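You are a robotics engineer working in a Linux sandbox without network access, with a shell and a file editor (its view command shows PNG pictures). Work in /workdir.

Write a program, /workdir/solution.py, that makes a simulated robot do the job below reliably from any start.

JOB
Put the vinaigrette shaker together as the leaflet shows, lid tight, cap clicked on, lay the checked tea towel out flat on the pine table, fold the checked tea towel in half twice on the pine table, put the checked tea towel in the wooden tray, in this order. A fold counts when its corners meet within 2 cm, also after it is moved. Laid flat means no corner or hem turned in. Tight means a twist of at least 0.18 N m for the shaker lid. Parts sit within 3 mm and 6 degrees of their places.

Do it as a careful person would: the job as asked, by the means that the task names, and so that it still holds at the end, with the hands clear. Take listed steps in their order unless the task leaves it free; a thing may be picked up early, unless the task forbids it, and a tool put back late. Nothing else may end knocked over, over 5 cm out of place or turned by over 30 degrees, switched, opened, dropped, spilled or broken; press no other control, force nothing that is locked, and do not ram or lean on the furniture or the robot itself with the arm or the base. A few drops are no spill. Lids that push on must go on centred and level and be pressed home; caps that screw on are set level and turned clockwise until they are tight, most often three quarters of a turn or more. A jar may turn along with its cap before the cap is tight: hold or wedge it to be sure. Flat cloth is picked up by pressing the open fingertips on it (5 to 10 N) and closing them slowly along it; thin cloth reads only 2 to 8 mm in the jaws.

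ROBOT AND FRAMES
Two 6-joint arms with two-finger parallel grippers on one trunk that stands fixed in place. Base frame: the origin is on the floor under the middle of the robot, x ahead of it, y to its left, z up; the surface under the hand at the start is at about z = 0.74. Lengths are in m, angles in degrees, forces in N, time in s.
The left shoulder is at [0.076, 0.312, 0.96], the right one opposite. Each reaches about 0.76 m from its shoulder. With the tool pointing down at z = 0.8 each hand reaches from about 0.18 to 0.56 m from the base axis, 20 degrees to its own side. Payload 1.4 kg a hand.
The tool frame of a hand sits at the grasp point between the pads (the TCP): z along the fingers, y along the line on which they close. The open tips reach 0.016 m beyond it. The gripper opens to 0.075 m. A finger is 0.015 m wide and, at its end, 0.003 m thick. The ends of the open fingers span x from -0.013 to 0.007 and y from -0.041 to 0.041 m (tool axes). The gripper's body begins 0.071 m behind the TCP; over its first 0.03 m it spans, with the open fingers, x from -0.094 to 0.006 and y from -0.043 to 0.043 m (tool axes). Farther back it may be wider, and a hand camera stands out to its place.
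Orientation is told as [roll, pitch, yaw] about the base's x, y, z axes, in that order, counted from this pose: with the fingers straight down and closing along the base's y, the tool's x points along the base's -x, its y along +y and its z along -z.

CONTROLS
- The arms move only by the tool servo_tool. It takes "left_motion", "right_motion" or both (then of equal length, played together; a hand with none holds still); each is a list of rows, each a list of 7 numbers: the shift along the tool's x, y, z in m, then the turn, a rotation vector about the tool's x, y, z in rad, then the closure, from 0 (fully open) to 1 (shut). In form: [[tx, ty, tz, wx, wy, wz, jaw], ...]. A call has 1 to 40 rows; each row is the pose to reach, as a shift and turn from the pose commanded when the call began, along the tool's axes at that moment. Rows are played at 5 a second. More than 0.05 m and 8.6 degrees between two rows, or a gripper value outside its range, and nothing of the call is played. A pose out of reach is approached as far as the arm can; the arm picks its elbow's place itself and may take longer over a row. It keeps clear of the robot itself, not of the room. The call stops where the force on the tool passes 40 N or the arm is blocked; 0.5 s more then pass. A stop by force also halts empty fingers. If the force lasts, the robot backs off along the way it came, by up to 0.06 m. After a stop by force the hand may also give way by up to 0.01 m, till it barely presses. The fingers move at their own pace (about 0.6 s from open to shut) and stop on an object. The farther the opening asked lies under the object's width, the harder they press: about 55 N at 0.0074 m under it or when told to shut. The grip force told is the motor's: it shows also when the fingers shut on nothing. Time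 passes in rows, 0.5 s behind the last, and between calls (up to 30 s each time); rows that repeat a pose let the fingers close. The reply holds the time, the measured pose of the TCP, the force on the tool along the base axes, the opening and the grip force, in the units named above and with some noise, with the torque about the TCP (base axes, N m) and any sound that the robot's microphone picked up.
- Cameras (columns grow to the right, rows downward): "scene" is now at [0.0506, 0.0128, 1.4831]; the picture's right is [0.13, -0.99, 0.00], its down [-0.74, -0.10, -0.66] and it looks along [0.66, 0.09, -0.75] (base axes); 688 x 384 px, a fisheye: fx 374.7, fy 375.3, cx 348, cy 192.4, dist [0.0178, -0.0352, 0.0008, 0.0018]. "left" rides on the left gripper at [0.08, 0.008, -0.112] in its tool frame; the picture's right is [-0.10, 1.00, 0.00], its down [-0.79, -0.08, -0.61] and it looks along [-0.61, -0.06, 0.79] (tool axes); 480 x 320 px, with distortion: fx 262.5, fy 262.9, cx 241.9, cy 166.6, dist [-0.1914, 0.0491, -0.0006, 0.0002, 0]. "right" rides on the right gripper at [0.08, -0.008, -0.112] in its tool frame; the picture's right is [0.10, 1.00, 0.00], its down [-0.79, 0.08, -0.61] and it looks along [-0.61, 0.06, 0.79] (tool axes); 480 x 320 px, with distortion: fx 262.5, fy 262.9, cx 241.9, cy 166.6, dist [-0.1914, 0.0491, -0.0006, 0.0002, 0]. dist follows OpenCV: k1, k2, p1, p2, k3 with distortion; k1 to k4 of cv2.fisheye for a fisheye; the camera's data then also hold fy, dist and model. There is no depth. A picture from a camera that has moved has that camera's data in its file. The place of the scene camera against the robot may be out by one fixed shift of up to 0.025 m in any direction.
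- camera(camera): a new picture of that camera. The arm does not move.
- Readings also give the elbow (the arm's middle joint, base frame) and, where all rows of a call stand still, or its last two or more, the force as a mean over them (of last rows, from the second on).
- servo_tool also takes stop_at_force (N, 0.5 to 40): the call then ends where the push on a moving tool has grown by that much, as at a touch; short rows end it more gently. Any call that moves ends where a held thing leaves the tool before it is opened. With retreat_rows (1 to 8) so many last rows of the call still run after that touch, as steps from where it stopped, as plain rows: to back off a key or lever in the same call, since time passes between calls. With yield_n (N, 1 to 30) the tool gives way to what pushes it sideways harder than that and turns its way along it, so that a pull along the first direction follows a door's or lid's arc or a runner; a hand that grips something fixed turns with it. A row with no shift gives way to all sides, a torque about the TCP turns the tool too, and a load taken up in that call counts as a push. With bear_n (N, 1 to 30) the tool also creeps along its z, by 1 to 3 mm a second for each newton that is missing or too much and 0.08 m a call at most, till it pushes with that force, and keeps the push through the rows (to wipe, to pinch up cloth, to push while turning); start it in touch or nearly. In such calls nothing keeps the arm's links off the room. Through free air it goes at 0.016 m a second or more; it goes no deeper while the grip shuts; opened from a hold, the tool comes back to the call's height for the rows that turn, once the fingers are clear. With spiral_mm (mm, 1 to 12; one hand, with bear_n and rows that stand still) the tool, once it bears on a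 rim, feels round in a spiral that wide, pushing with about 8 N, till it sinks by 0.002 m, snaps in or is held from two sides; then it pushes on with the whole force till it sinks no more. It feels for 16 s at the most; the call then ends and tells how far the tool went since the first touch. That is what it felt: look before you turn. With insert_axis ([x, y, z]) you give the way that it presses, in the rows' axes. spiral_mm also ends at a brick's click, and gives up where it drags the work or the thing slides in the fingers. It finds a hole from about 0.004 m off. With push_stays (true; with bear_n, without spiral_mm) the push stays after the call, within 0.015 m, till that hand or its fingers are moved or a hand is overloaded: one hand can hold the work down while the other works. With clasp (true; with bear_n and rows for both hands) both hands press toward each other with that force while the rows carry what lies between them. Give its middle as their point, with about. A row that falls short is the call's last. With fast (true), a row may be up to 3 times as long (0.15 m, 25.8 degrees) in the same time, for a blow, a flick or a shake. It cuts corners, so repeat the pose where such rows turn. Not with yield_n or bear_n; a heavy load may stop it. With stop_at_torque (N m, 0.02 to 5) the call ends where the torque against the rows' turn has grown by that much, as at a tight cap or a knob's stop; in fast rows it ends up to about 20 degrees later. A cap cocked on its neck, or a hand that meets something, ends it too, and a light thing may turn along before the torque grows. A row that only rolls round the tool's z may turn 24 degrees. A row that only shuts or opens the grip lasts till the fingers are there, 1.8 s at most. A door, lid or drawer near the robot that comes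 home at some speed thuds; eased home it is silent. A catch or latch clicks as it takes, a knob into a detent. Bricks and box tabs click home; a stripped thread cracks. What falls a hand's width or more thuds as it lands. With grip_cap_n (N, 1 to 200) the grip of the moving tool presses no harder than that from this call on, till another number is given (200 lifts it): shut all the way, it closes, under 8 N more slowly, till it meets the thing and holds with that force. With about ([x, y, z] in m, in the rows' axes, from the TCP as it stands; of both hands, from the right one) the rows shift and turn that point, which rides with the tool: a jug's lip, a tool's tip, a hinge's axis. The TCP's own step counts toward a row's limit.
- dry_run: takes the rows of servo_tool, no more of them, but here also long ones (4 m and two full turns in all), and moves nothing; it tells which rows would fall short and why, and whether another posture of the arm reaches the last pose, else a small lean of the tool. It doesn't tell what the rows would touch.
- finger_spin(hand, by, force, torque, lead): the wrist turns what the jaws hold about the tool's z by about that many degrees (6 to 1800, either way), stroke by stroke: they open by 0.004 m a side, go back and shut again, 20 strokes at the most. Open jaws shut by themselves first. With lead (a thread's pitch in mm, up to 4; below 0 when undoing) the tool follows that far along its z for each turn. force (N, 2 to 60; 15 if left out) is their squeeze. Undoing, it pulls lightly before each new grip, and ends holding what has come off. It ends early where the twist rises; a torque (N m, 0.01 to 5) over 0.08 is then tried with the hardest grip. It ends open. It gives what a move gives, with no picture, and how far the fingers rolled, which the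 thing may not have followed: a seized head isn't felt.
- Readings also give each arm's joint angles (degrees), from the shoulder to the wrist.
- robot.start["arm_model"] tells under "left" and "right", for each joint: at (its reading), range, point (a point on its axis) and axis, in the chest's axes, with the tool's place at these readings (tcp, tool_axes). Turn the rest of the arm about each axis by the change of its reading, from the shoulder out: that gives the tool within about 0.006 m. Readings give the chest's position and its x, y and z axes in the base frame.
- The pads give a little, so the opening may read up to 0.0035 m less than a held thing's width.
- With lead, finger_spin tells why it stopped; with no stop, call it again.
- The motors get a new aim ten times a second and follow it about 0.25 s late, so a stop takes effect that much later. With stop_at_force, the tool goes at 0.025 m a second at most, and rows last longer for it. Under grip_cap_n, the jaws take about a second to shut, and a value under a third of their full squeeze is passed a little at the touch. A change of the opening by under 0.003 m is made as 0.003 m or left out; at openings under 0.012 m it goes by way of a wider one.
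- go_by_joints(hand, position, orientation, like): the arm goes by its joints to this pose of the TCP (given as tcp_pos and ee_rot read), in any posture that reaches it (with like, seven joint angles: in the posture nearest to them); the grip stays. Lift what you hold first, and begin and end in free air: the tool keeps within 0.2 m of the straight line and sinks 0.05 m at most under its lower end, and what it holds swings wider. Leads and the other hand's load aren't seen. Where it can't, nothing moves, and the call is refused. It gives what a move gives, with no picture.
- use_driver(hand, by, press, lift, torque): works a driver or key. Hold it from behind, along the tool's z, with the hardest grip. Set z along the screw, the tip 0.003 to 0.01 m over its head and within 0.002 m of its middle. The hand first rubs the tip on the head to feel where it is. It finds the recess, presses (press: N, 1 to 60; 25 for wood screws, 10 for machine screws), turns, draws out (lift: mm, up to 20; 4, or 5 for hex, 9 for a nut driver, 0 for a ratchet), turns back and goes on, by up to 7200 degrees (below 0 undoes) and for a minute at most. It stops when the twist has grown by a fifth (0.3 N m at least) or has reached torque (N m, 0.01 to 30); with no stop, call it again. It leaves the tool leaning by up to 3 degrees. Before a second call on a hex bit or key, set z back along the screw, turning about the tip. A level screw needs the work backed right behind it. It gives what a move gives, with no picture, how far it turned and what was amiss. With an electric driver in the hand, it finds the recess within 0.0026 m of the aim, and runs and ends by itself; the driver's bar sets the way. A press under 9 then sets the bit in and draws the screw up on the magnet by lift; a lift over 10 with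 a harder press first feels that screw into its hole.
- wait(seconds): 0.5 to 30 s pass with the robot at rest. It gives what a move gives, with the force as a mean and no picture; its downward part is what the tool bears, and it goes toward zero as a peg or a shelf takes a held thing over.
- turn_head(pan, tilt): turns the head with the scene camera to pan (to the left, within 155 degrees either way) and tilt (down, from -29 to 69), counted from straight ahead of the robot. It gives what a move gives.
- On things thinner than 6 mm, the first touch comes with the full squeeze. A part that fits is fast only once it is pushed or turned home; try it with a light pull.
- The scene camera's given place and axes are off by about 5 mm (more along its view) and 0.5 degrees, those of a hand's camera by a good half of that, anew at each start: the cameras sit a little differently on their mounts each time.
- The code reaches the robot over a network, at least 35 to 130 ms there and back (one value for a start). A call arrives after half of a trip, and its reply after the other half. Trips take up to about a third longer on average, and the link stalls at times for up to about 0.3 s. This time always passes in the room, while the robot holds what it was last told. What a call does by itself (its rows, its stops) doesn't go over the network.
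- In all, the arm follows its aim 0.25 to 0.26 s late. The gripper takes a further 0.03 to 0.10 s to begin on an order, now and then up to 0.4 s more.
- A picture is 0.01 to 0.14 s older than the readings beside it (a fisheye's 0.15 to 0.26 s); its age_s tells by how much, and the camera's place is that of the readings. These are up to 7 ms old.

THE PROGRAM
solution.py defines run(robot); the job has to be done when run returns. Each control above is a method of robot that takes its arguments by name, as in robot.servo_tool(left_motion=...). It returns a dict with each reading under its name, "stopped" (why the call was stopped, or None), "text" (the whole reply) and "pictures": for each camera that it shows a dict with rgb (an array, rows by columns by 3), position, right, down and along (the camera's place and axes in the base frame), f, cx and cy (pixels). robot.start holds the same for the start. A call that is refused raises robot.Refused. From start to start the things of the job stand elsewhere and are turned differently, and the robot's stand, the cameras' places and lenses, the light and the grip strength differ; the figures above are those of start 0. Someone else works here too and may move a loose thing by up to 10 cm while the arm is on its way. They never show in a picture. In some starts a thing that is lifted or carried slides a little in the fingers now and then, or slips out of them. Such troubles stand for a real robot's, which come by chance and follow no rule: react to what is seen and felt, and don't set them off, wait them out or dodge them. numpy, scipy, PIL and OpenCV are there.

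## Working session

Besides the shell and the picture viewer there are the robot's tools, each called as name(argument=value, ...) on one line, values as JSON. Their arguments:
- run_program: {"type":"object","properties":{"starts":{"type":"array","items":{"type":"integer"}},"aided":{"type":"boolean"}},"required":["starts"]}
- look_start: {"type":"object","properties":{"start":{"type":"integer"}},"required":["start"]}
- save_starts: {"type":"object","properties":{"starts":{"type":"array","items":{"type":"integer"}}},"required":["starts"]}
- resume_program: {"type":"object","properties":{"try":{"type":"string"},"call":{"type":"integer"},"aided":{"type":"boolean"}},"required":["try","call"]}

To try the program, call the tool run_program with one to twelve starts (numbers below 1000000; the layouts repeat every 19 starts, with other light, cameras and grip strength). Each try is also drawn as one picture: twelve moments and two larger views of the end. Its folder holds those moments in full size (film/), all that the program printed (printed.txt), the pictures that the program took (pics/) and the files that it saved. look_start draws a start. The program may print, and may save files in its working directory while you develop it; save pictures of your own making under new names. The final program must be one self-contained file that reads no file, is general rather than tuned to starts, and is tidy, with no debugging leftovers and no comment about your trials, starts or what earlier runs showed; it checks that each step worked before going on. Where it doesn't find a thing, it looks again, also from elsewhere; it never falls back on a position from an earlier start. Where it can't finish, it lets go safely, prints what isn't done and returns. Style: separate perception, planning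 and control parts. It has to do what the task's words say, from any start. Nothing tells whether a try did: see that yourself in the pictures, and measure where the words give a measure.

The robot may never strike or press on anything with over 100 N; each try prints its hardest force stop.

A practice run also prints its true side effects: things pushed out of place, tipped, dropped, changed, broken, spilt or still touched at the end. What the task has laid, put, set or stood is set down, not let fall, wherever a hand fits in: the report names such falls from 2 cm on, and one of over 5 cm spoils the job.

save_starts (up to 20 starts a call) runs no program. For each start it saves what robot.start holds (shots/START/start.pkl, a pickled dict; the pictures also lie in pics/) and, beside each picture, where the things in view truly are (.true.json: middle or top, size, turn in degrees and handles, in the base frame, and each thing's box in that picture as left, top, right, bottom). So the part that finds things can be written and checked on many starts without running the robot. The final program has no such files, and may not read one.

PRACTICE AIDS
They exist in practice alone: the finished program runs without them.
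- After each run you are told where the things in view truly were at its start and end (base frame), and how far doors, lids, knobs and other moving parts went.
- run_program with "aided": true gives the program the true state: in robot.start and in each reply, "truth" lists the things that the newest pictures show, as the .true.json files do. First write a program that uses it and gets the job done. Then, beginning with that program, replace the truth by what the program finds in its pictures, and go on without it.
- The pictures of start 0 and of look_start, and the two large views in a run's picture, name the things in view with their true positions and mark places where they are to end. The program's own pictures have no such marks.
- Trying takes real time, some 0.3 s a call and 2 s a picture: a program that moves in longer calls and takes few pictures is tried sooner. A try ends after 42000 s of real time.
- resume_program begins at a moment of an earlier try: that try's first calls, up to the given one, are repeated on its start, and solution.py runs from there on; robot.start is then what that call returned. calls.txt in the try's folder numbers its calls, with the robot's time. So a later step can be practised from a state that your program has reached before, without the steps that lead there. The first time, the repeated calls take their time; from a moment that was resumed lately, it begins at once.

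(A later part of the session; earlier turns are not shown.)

View /workdir/view/a.png

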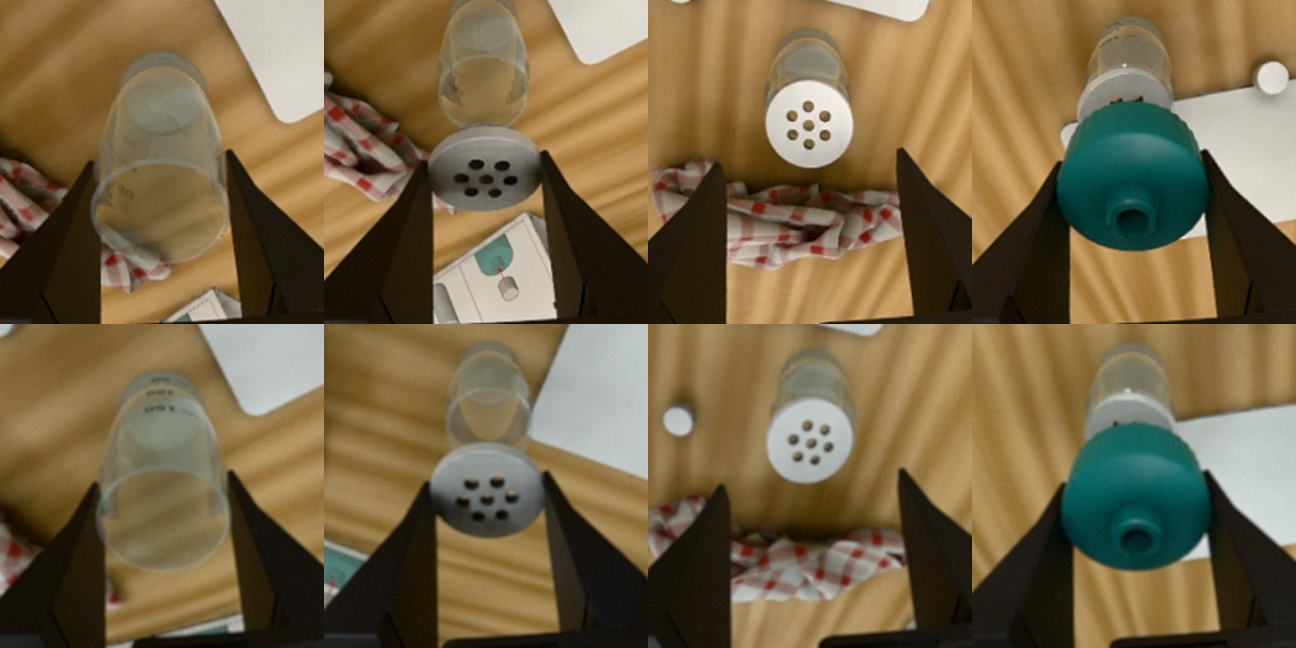

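```bash
cd /workdir/dev; python3 - <<'E'
from ed import *
sub('24_parts.py','''(("light", ((0.0243, 0.014),)), ("hole", ((0.0023, 0.014),))))''','''(("light", ((0.0243, 0.014),)),))''')
cut('24_parts.py','def ring_points','@dataclass\nclass Part','''def ring_points(rings, count=48):
    """Points on rings; a ring that is off the axis has its middle's x and y as further entries."""
    turns = np.linspace(0, 2 * np.pi, count, endpoint=False)
    return np.vstack([np.c_[r * np.cos(turns), r * np.sin(turns), np.full(count, h)] + (vec(middle, 0) if middle else 0)
                      for r, h, *middle in rings])


''')
sub('24_parts.py','def fit_part(','''def contours_in(shot, kind, pose):
    """A part's contours. The strainer's include its holes, turned as the picture shows them."""
    if kind is not STRAINER:
        return kind.contours
    circle = ring_points([(HOLE_CIRCLE, kind.height)], 72)
    darkness = sample(shot.images["hole"], shot.view.project(pose.to_base(circle)))
    phase = np.angle(darkness @ np.exp(6j * np.arctan2(circle[:, 1], circle[:, 0])), deg=True) / 6
    middles = [np.zeros(2)] + [HOLE_CIRCLE * heading(phase + angle)[:2] for angle in range(0, 360, 60)]
    return kind.contours + tuple(("hole", ((HOLE_RADIUS, kind.height, *middle),)) for middle in middles)


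def fit_part(''')
sub('24_parts.py','CAP = Kind(','HOLE_CIRCLE, HOLE_RADIUS = 0.0105, 0.0025\nCAP = Kind(')
sub('24_parts.py','''        for (k, shot), (cue, *solids) in itertools.product(enumerate(shots), kind.contours):
            points, pixels, normals = joint_outline(shot.view, posed(x), solids)
            pixels = pixels + x[5:].reshape(-1, 2)[k]
            offsets, falls = steepest_fall(shot.images[cue], pixels, normals, min(reach, 3) if cue == "hole" else reach)
''','''        for k, shot, (cue, *solids) in [(k, shot, contour) for k, shot in enumerate(shots)
                                        for contour in contours_in(shot, kind, posed(x))]:
            points, pixels, normals = joint_outline(shot.view, posed(x), solids)
            if cue == "hole" and (reach > 6 or np.ptp(pixels, axis=0).max() < 4.5):
                continue
            pixels = pixels + x[5:].reshape(-1, 2)[k]
            offsets, falls = steepest_fall(shot.images[cue], pixels, normals, min(reach, 3) if cue == "hole" else reach)
''')
cut('40_control.py','    def settle(','    def grip(','''    def settle(self, goals, within=0.001, tries=6, way=-UP):
        """Works off what friction has left between the tools and {arm: Pose}, across `way`.

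        Tiny moves stick and slip, so the joints back off and ease in again, from the side that
        suits a further move along `way`.
        """
        for attempt in range(tries + 1):
            tracks = {}
            for arm, pose in goals.items():
                wanted, error = arm.joints_for(pose), pose.p - arm.pose.p
                if norm(error - 0.7 * way * (error @ way)) > within * (1 + attempt / 8) or abs(wanted - arm.q).max() > 1:
                    run_in = wanted - arm.joints_for(pose.shifted(-0.008 * way))
                    run_in = np.where(run_in < -0.1, -1, 1) * np.clip(abs(run_in), 0.8, 2)
                    tracks[arm] = [Step(wanted - run_in * share, arm.gap, np.zeros(3))
                                   for share in (1.0, 1.1, 1.1, 1.1, 1.03, 0.55, 0.22, 0.07, 0)]
            trace("settle", [round(1000 * norm((pose.p - arm.pose.p)[:2]), 1) for arm, pose in goals.items()], level=2)  #DBG
            if not tracks or attempt == tries:
                break
            self.play(tracks)

''')
sub('40_control.py','np.where(way & ~astray, 0.8 * miss, 0), -0.8, 0.8)','np.where(way & ~astray, 0.7 * miss, 0), -1, 1)')
sub('40_control.py','astray = self.unsure | (abs(miss) > 0.8)','astray = self.unsure | (abs(miss) > 1)')
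sub('30_planning.py','''                return grasp, laid''','''                return grasp, pose''')
sub('52_shaker.py','''            grasp, laid = plan_relaying(self.arm, bottle, site, room) or (None, None)
            self.pick(BOTTLE, grasp)
            pose = laid.pose.then(self.held.pose.inverse())
''','''            grasp, pose = plan_relaying(self.arm, bottle, site, room) or (None, None)
            self.pick(BOTTLE, grasp)
''')
E
cat > p12.py <<'E'
from data import *
D=[]
for s,lay,F,V in unplain(pickle.load(open('/tmp/p8.pkl','rb'))):
    D.append((s,[Cues(v,lay) for v in V[13:15]],Part(STRAINER,F['strainer']),lay,V[14].truth[NAMES[1]]))
for hc,hr in ((0.0105,0.0025),(0.0102,0.0025),(0.0108,0.0025),(0.011,0.0025),(0.0105,0.0028),(0.0105,0.0022)):
    sol_dev.HOLE_CIRCLE,sol_dev.HOLE_RADIUS=hc,hr
    R=[fit_resting(p,sh,lay.board) for s,sh,p,lay,t in D]
    print(hc,hr,np.mean([r[1] for r in R]).round(3),[f"{r[0].tilt:.0f}/{d[4]['tilt']}" for r,d in zip(R,D) if d[4]['tilt'] or r[0].tilt>1])
E
python3 p12.py
```

```text
0.0105 0.0025 0.919 ['16/17', '19/19', '19/20']
0.0102 0.0025 0.917 ['16/17', '19/19', '19/20']
0.0108 0.0025 0.906 ['16/17', '20/19', '20/20']
0.011 0.0025 0.889 ['16/17', '20/19', '20/20']
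0.0105 0.0028 0.849 ['12/17', '18/19', '19/20']
0.0105 0.0022 0.955 ['12/17', '19/19', '13/20']
```

```bash
cd /workdir/dev; ls -la . src; wc -l src/*; cat src/10_geometry.py src/20_view.py
```

```text
.:
total 340
drwxr-xr-x 3 agent agent  4096 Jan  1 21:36 .
drwxr-xr-x 8 agent agent  4096 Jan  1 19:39 ..
-rw-r--r-- 1 agent agent  1232 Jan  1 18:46 base0.py
-rw-r--r-- 1 agent agent  3801 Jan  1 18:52 base1.py
-rw-r--r-- 1 agent agent  9576 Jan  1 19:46 base2.py
-rw-r--r-- 1 agent agent   883 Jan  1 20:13 build.py
-rw-r--r-- 1 agent agent  1549 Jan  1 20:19 c1.py
-rw-r--r-- 1 agent agent  2539 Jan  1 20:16 c2.py
-rw-r--r-- 1 agent agent   852 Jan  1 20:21 c3.py
-rw-r--r-- 1 agent agent   741 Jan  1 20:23 c4.py
-rw-r--r-- 1 agent agent   724 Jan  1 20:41 c5.py
-rw-r--r-- 1 agent agent   556 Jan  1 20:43 c6.py
-rw-r--r-- 1 agent agent  1877 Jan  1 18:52 cam.py
-rw-r--r-- 1 agent agent   748 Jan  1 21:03 data.py
-rw-r--r-- 1 agent agent  4086 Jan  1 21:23 dbg.py
-rw-r--r-- 1 agent agent   473 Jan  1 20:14 ed.py
-rw-r--r-- 1 agent agent   318 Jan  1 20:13 env.py
-rw-r--r-- 1 agent agent 85232 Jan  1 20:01 err.pkl
-rw-r--r-- 1 agent agent 10159 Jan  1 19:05 err_005_start17.pkl
-rw-r--r-- 1 agent agent 10159 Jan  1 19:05 err_005_start3.pkl
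-rw-r--r-- 1 agent agent  2261 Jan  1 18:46 kin.py
-rw-r--r-- 1 agent agent  1138 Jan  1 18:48 mont.py
-rw-r--r-- 1 agent agent   505 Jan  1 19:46 ortho.py
-rw-r--r-- 1 agent agent   278 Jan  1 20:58 p0.py
-rw-r--r-- 1 agent agent   310 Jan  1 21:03 p1.py
-rw-r--r-- 1 agent agent   797 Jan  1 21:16 p10.py
-rw-r--r-- 1 agent agent  1852 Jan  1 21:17 p11.py
-rw-r--r-- 1 agent agent   553 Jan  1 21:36 p12.py
-rw-r--r-- 1 agent agent   676 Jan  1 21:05 p2.py
-rw-r--r-- 1 agent agent   599 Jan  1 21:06 p3.py
-rw-r--r-- 1 agent agent   597 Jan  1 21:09 p4.py
-rw-r--r-- 1 agent agent  1175 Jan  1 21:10 p5.py
-rw-r--r-- 1 agent agent   685 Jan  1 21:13 p6.py
-rw-r--r-- 1 agent agent   235 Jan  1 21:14 p7.py
-rw-r--r-- 1 agent agent   415 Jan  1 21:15 p8.py
-rw-r--r-- 1 agent agent  1246 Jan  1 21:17 p9.py
-rw-r--r-- 1 agent agent  1668 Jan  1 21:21 q1.py
-rw-r--r-- 1 agent agent   617 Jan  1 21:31 q2.py
-rw-r--r-- 1 agent agent   342 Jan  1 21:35 q3.py
drwxr-xr-x 2 agent agent  4096 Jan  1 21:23 src
-rw-r--r-- 1 agent agent   811 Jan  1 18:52 t1.py
-rw-r--r-- 1 agent agent   430 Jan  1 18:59 t2.py
-rw-r--r-- 1 agent agent   922 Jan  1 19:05 t3.py
-rw-r--r-- 1 agent agent  2501 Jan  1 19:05 t4.py
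-rw-r--r-- 1 agent agent   519 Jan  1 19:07 t5.py
-rw-r--r-- 1 agent agent  2501 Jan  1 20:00 t6.py
-rw-r--r-- 1 agent agent  1549 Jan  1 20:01 t7.py
-rw-r--r-- 1 agent agent  2620 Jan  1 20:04 t8.py
-rw-r--r-- 1 agent agent  1079 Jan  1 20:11 t9.py
-rwxr-xr-x 1 agent agent   608 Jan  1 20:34 tr.sh
-rw-r--r-- 1 agent agent   839 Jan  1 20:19 x1.py
-rw-r--r-- 1 agent agent  1383 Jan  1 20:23 x2.py
-rw-r--r-- 1 agent agent  3193 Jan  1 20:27 x3.py
-rw-r--r-- 1 agent agent  1176 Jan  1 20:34 x4.py
-rw-r--r-- 1 agent agent   392 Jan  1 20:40 x5.py
-rw-r--r-- 1 agent agent   708 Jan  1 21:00 x6.py
-rw-r--r-- 1 agent agent  1136 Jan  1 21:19 x7.py
-rw-r--r-- 1 agent agent   636 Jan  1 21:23 x8.py
-rw-r--r-- 1 agent agent  1098 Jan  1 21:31 x9.py

src:
total 96
drwxr-xr-x 2 agent agent  4096 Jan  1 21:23 .
drwxr-xr-x 3 agent agent  4096 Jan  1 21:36 ..
-rw-r--r-- 1 agent agent  6872 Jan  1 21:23 10_geometry.py
-rw-r--r-- 1 agent agent 11498 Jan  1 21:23 20_view.py
-rw-r--r-- 1 agent agent  4950 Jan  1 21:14 22_calibration.py
-rw-r--r-- 1 agent agent  3169 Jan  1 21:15 23_layout.py
-rw-r--r-- 1 agent agent 15339 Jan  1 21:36 24_parts.py
-rw-r--r-- 1 agent agent 11602 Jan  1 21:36 30_planning.py
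-rw-r--r-- 1 agent agent 11921 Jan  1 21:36 40_control.py
-rw-r--r-- 1 agent agent  1749 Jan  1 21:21 50_job.py
-rw-r--r-- 1 agent agent  8808 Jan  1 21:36 52_shaker.py
  202 src/10_geometry.py
  251 src/20_view.py
  104 src/22_calibration.py
   62 src/23_layout.py
  329 src/24_parts.py
  255 src/30_planning.py
  250 src/40_control.py
   37 src/50_job.py
  178 src/52_shaker.py
 1668 total
"""Assembles the vinaigrette shaker, then lays out, folds and puts away the tea towel.

The file has five parts: geometry, perception (pictures to things), planning (things to
poses), control (poses to calls on the robot) and the job itself. Lengths are in metres,
angles in degrees, and poses are true ones: the readings are corrected by a calibration
that the robot makes at the start.
"""
import itertools
import math
from dataclasses import dataclass, replace

import cv2
import numpy as np
from scipy import ndimage
from scipy.spatial import cKDTree
from scipy.spatial.transform import Rotation

TABLE = 0.74
UP = np.array([0.0, 0.0, 1.0])


class Trouble(Exception):
    """A step of the job did not work out."""


class Dropped(Trouble):
    """What a hand held has left it."""


# ======================================================================================
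# Geometry
# ======================================================================================

def vec(*parts):
    return np.hstack(parts).astype(float)


def norm(v):
    return np.linalg.norm(v, axis=-1)


def unit(v):
    return v / np.maximum(norm(v), 1e-12)[..., None]


def heading(angle):
    """The level unit vector at this angle from the base's x."""
    return vec(math.cos(math.radians(angle)), math.sin(math.radians(angle)), 0)


def bearing(v):
    return math.degrees(math.atan2(v[1], v[0]))


def wrap(angle, period=360):
    return (angle + period / 2) % period - period / 2


def angle_between(a, b):
    return math.degrees(math.acos(np.clip(unit(a) @ unit(b), -1, 1)))


def at_height(point, z):
    return vec(point[0], point[1], z)


def rotation(rotvec):
    """The matrix of a rotation vector given in degrees."""
    return cv2.Rodrigues(np.radians(np.asarray(rotvec, float)))[0]


def rotvec_of(matrix):
    return Rotation.from_matrix(matrix).as_rotvec(degrees=True)


def rotation_between(a, b):
    return rotation(unit(np.cross(a, b)) * angle_between(a, b))


def cross2(a, b):
    return a[..., 0] * b[..., 1] - a[..., 1] * b[..., 0]


FINGERS_DOWN = np.diag([-1.0, 1.0, -1.0])


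def tool_axes(yaw, lean=0.0, toward=None):
    """Fingers down, turned by yaw, then their tips leant toward a bearing (yaw if none)."""
    side = np.cross(heading(yaw if toward is None else toward), UP)
    return rotation(side * lean) @ rotation(UP * yaw) @ FINGERS_DOWN


@dataclass
class Pose:
    p: np.ndarray
    R: np.ndarray

    def shifted(self, shift):
        return Pose(self.p + shift, self.R)

    def raised(self, height):
        return self.shifted(UP * height)

    def backed(self, distance):
        return self.shifted(-self.R[:, 2] * distance)

    def turned(self, turn, about):
        return Pose(about + turn @ (self.p - about), turn @ self.R)

    def toward(self, other, share):
        return Pose(self.p + (other.p - self.p) * share,
                    self.R @ rotation(rotvec_of(self.R.T @ other.R) * share))

    def to_base(self, points):
        return self.p + points @ self.R.T

    def to_local(self, points):
        return (points - self.p) @ self.R

    def then(self, local):
        return Pose(self.to_base(local.p), self.R @ local.R)

    def inverse(self):
        return Pose(-self.p @ self.R, self.R.T)


class Chain:
    """The kinematics of one arm, with its joints' stiffness and friction."""

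    LOW = np.array([-148.0, -88, 35, -88, -88, -118])
    HIGH = np.array([148.0, 118, 175, 88, 88, 118])
    AXES = np.array([[0.0, 0, 1], [0, 1, 0], [0, 1, 0], [0, 1, 0], [0, 0, 1], [1, 0, 0]])
    LINKS = np.array([[0.02, 0, 0], [0, 0, 0.264], [0.245, 0, 0.06], [0.074, 0, 0], [0, 0, 0],
                      [0.1663, 0, -0.044]])
    ZERO = np.array([0.0, 0, 90, 0, 0, 0])
    FLANGE = np.array([[0.0, 0, 1], [0, 1, 0], [-1, 0, 0]])
    STIFFNESS = np.radians([80.0, 75, 80, 14, 10, 10])

    def __init__(self, side):
        self.base = vec(0.06, 0.3 * side, 0.96)

    def frames(self, q):
        """The tool's pose, and a point on each joint's axis with that axis."""
        p, R, points, axes = self.base, np.eye(3), [], []
        for axis, angle, link in zip(self.AXES, q - self.ZERO, self.LINKS):
            points.append(p)
            axes.append(R @ axis)
            R = R @ rotation(axis * angle)
            p = p + R @ link
        return Pose(p, R @ self.FLANGE), np.array(points), np.array(axes)

    def forward(self, q):
        return self.frames(q)[0]

    def inverse(self, pose):
        """The joint angles for a pose, or None where it is too far away."""
        wrist = pose.p - pose.R @ vec(0.044, 0, 0.1663) - self.base
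        pan = bearing(wrist)
        local = rotation(-UP * pan) @ pose.R
        yaw = math.asin(min(max(local[1, 2], -1), 1))
        pitch = math.atan2(-local[2, 2], local[0, 2])
        hand = rotation((0, math.degrees(pitch), 0)) @ rotation(UP * math.degrees(yaw))
        rest = hand.T @ local @ self.FLANGE.T
        out = math.hypot(wrist[0], wrist[1]) - 0.02 - 0.074 * math.cos(pitch)
        up = wrist[2] + 0.074 * math.sin(pitch)
        upper, fore = 0.264, math.hypot(0.245, 0.06)
        cosine = (out * out + up * up - upper * upper - fore * fore) / (2 * upper * fore)
        if abs(cosine) > 1:
            return None
        bend = math.acos(cosine)
        shoulder = math.atan2(out, up) - math.atan2(fore * math.sin(bend), upper + fore * cosine)
        elbow = bend + math.atan2(0.06, 0.245)
        return np.degrees([math.radians(pan), shoulder, elbow, pitch - shoulder - elbow + math.pi / 2,
                           yaw, math.atan2(rest[2, 1], rest[1, 1])])

    def true_pose(self, q, errors):
        """Where the tool is at a reading, given six joint offsets and the base's shift (mm)."""
        return self.forward(q + errors[:6] + self._sag(q)).shifted(errors[6:9] / 1000)

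    def reading_for(self, pose, errors):
        q = self.inverse(pose.shifted(-errors[6:9] / 1000))
        return None if q is None else q - errors[:6] - self._sag(q - errors[:6])

    @staticmethod
    def _sag(q):
        """The wrist droops as the hand is held out."""
        return vec(0, 0, 0, 0.65 * math.sin(math.radians(q[1] + q[2] + q[3])), 0, 0)

    def margin(self, q):
        return -99.0 if q is None else min((q - self.LOW).min(), (self.HIGH - q).min())

    def deflection(self, q, force):
        """How far the joints' aims have to lead for the tool to push with this force."""
        pose, points, axes = self.frames(q)
        return np.cross(axes, pose.p - points) @ force / self.STIFFNESS

    def play(self, q):
        """How far each joint trails its aim by friction. The shoulder's grows with its load."""
        pose, points, axes = self.frames(q)
        lever = np.cross(points[[2, 3, 5]] - points[1], -UP) @ axes[1]
        load = abs(lever @ (10.8, 7.1, 13.0))
        return vec(0.42, 0.33 + 0.11 * load, 0.88, 0.85, 0.7, 0.8)


# ======================================================================================
# Perception
# ======================================================================================

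def camera_pose(picture):
    """The camera's pose as the robot reports it."""
    u, _, v = np.linalg.svd(np.array([picture["right"], picture["down"], picture["along"]], float).T)
    return Pose(vec(picture["position"]), u @ v)


def corrected(pose, error):
    """A camera's pose after a shift (mm) and a turn about its own axes (degrees)."""
    return Pose(pose.p + error[:3] / 1000, pose.R @ rotation(error[3:]))


class View:
    """A picture with its camera. One from a hand also knows that hand's joints and pose."""

    def __init__(self, picture, pose, q=None, hand=None):
        self.rgb = np.asarray(picture["rgb"])
        self.pose, self.rated_pose, self.q, self.hand = pose, camera_pose(picture), q, hand
        self.focal = vec(picture["f"], picture["fy"])
        self.centre = vec(picture["cx"], picture["cy"])
        self.dist = vec(picture["dist"])
        self.fisheye = picture["model"] == "fisheye"
        trace_view(self)  #DBG

    def smooth(self, sigma=0.7):
        return cv2.GaussianBlur(self.rgb.astype(np.float32), (0, 0), sigma)

    def project(self, points, pose=None):
        """The pixels of points; those far outside the field of view land off the picture."""
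        x, y, z = np.moveaxis((pose or self.pose).to_local(np.asarray(points, float)), -1, 0)
        k, off_axis = self.dist, np.hypot(x, y)
        if self.fisheye:
            angle = np.arctan2(off_axis, z)
            a2 = angle * angle
            scale = angle * (1 + a2 * (k[0] + a2 * (k[1] + a2 * (k[2] + a2 * k[3])))) / np.maximum(off_axis, 1e-9)
            return np.stack([x * scale, y * scale], -1) * self.focal + self.centre
        depth = np.maximum(z, off_axis / 2 + 1e-6)
        x, y = x / depth, y / depth
        r2 = x * x + y * y
        scale = 1 + r2 * (k[0] + r2 * (k[1] + r2 * k[4]))
        return np.stack([x * scale + 2 * k[2] * x * y + k[3] * (r2 + 2 * x * x),
                         y * scale + 2 * k[3] * x * y + k[2] * (r2 + 2 * y * y)], -1) * self.focal + self.centre

    def rays(self, pixels):
        pixels = np.ascontiguousarray(pixels, float)
        matrix = np.array([[self.focal[0], 0, self.centre[0]], [0, self.focal[1], self.centre[1]], [0, 0, 1]])
        flat = pixels.reshape(-1, 1, 2)
        if self.fisheye:
            plane = cv2.fisheye.undistortPoints(flat, matrix, self.dist)
        else:
            plane = cv2.undistortPointsIter(flat, matrix, self.dist, None, None, (3, 30, 1e-8))
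        rays = unit(np.c_[plane.reshape(-1, 2), np.ones(len(flat))]) @ self.pose.R.T
        return rays.reshape(pixels.shape[:-1] + (3,))

    def on_level(self, pixels, z):
        rays = self.rays(pixels)
        return self.pose.p + rays * ((z - self.pose.p[2]) / np.minimum(rays[..., 2], -0.02))[..., None]

    def shows(self, pixels, border=2):
        height, width = self.rgb.shape[:2]
        return ((pixels >= border) & (pixels <= (width - 1 - border, height - 1 - border))).all(-1)

    def from_above(self, image, grid, z=TABLE):
        """An image of this view, resampled onto a level grid; zero where it shows nothing."""
        pixels = self.project(grid.points(z)).astype(np.float32)
        return cv2.remap(image, pixels[..., 0], pixels[..., 1], cv2.INTER_LINEAR)


@dataclass
class Grid:
    """A map of a part of the table: rows run along x, columns along y."""
    x: tuple
    y: tuple
    cell: float

    @property
    def shape(self):
        return tuple(round((high - low) / self.cell) for low, high in (self.x, self.y))

    def points(self, z):
        xs, ys = (low + np.arange(count) * self.cell for (low, _), count in zip((self.x, self.y), self.shape))
        return np.stack(np.broadcast_arrays(xs[:, None], ys[None, :], z), -1)

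    def place(self, cells):
        return np.asarray(cells) * self.cell + (self.x[0], self.y[0])

    def cells(self, places):
        return (np.asarray(places)[..., :2] - (self.x[0], self.y[0])) / self.cell


WORKTOP = Grid((0.16, 0.80), (-0.76, 0.66), 0.004)


def sample(image, pixels):
    return ndimage.map_coordinates(image, [pixels[..., 1], pixels[..., 0]], order=1, mode="nearest")


def disc(radius):
    return cv2.getStructuringElement(cv2.MORPH_ELLIPSE, (2 * radius + 1, 2 * radius + 1))


def grown(mask, radius):
    """A mask grown by so many pixels, or shrunk if the radius is negative."""
    operation = cv2.dilate if radius > 0 else cv2.erode
    return operation(mask.astype(np.uint8), disc(abs(radius))) > 0


class Colours:
    """Colour cues of a view, taken against the pine so that light and colour cast drop out."""

    def __init__(self, view):
        self.image = view.smooth()
        logs = np.log(self.image + 3)
        blue, green = logs[..., 2] - logs[..., 0], logs[..., 1] - logs[..., 0]
        top = self.image.max(2)
        pine = (blue < -0.55) & (green > 0.55 * blue) & (green < -0.05) & (top > 40)
        pine &= top > 0.75 * np.median(top[pine]) if pine.any() else pine
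        if pine.sum() < 200:
            self.pine, pine_blue, pine_green = np.percentile(top, 70), -0.95, -0.33
        else:
            self.pine, pine_blue, pine_green = (np.median(cue[pine]) for cue in (top, blue, green))
        self.brightness = top / self.pine
        self.blue, self.green = blue - pine_blue, green - pine_green
        self.dark = self.brightness < 0.3
        self.pale = np.clip(self.blue / 0.8, 0, 1)
        self.dim = (math.log(self.pine) + pine_green - logs[..., 1]) / 0.5
        self.red = 0.33 * self.blue - self.green
        self.cloth = (self.blue - self.green) / 0.42


def steepest_fall(image, pixels, normals, reach):
    """Where along each normal an image falls most steeply: the offsets and the falls."""
    offsets = np.arange(-reach - 2, reach + 2.01, 0.5)
    profiles = sample(image, pixels[:, None] + normals[:, None] * offsets[:, None])
    falls = profiles[:, :-6] - profiles[:, 6:]
    middles = offsets[3:-3]
    best = np.argmax(falls * (1 - 0.3 * (middles / (reach + 1)) ** 2), axis=1)
    near = np.clip(best[:, None] + np.arange(-1, 7), 0, len(offsets) - 2)
    weights = np.take_along_axis(np.maximum(-np.diff(profiles), 0), near, 1) ** 2 + 1e-12
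    return (weights * (offsets[near] + 0.25)).sum(1) / weights.sum(1), falls[np.arange(len(best)), best]


def robust_fit(misses, priors, x, spread, scale, weight=1.0):
    """One linearised least-squares step in which misses well over `scale` count for little."""
    def linearised(function):
        value = function(x)
        return value, np.array([(function(x + step) - value) / 0.01 for step in np.diag(0.01 * spread)]).T

    (miss, slope), (prior, prior_slope) = linearised(misses), linearised(priors)
    step = np.zeros(len(x))
    for _ in range(12):
        weights = (weight / scale) ** 2 / (1 + ((miss + slope @ step) / scale) ** 2)
        step = -np.linalg.solve(slope.T * weights @ slope + prior_slope.T @ prior_slope,
                                slope.T * weights @ miss + prior_slope.T @ prior)
    return x + step * spread


@dataclass
class Slab:
    """A rectangular thing on the table; yaw is the bearing of its length."""
    centre: np.ndarray
    yaw: float
    size: tuple

    @property
    def axes(self):
        return np.array([heading(self.yaw)[:2], heading(self.yaw + 90)[:2]])

    def corners(self):
        return self.centre + np.array([[-1, -1], [1, -1], [1, 1], [-1, 1]]) * self.size / 2 @ self.axes

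    def distance(self, points):
        """The level distance of points from the outline, negative inside."""
        beyond = abs((np.asarray(points)[..., :2] - self.centre) @ self.axes.T) - np.divide(self.size, 2)
        return norm(np.maximum(beyond, 0)) + np.minimum(beyond.max(-1), 0)

    def outline(self, spacing, inset=0.0):
        """Points along the four sides, less an inset at the corners, with their outward normals."""
        corners, points, normals = self.corners(), [], []
        for a, b in zip(corners, np.roll(corners, -1, 0)):
            along = unit(b - a)
            steps = np.linspace(inset, norm(b - a) - inset, int(norm(b - a) / spacing + 0.01))
            points.append(a + steps[:, None] * along)
            normals.append(np.tile((along[1], -along[0]), (len(steps), 1)))
        return np.vstack(points), np.vstack(normals)


def best_rectangle(inside, around, grid, size, yaws):
    """The rectangle that is best filled by one map and ringed by another, with its score."""
    span = int(norm(vec(size)) / 2 / grid.cell) + 6
    offsets = (np.indices((2 * span + 1,) * 2).transpose(1, 2, 0) - span) * grid.cell
    best = (-np.inf, None)
    for yaw in yaws:
        distance = Slab(np.zeros(2), yaw, size).distance(offsets)
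        score = 0
        for image, zone in ((inside, (distance < 0) & (distance > -0.03)), (around, (distance > 0) & (distance < 0.016))):
            score = score + cv2.filter2D(image.astype(np.float32), -1, (zone / zone.sum()).astype(np.float32),
                                         borderType=cv2.BORDER_CONSTANT)
        cell = np.unravel_index(score.argmax(), score.shape)
        if score[cell] / 2 > best[0]:
            best = (score[cell] / 2, Slab(grid.place(cell), float(yaw), size))
    return best


BOARD_SIZE, BOARD_HEIGHT = (0.24, 0.17), 0.007
TRAY_SIZE, TRAY_HEIGHT, TRAY_FLOOR = (0.305, 0.235), 0.03, 0.005


def find_board(view):
    """The white prep board, roughly, or None."""
    colours = Colours(view)
    lit = view.from_above((~colours.dark).astype(np.float32), WORKTOP, TABLE + 0.005)
    pale = view.from_above(colours.pale, WORKTOP, TABLE + 0.005)
    score, board = best_rectangle(lit * (pale > 0.6), lit * (pale < 0.4), WORKTOP, BOARD_SIZE, range(-90, 90, 3))
    return board if score > 0.7 else None


def find_tray(view):
    """The tray, which is darker and redder than the pine, roughly, or None."""
    colours = Colours(view)
    wood, redder, dark, dim = (view.from_above(image.astype(np.float32), WORKTOP, TABLE + TRAY_HEIGHT / 2) for image in (
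        colours.cloth < 0.55, colours.red - 0.13 * np.minimum(colours.blue, 0) > 0.032, colours.dark, colours.dim))
    tray = wood * (0.7 * np.clip(dim, 0, 1.6) + 0.5 * grown(grown(redder > 0.5, -2), 5))
    hidden = grown(grown(dark > 0.5, -3), 4)
    score, tray = best_rectangle(np.where(hidden, 0.8, tray), np.where(hidden, 0.6, 1 - tray), WORKTOP, TRAY_SIZE,
                                 range(-90, 90, 2))
    trace("tray", score)  #DBG
    return tray if score > 0.65 else None


def fingertip_pixels(view, mount):
    """The pixels of the two open fingers' ends, seen dark against whatever lies behind them."""
    brightness, found = view.smooth().max(2), []
    for u, v in view.project(FINGER_ENDS, mount).astype(int):
        window = cv2.resize(brightness[v - 28:v + 28, u - 28:u + 28], None, fx=4, fy=4)
        finger = window < (np.percentile(window, 3) + np.percentile(window[:56], 30)) / 2
        labels, count = ndimage.label(finger)
        if not count:
            return np.full((2, 2), np.nan)
        rows, columns = np.nonzero(labels == 1 + np.argmax(np.bincount(labels.ravel())[1:]))
        end = rows < rows.min() + 8
        found.append(vec(u - 28.5 + (columns[end].mean() + 0.5) / 4, v - 28.5 + rows.min() / 4))
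    return np.array(found)


FINGER_ENDS = np.array([[0.007, -0.039, 0.016], [0.007, 0.039, 0.016]])
```

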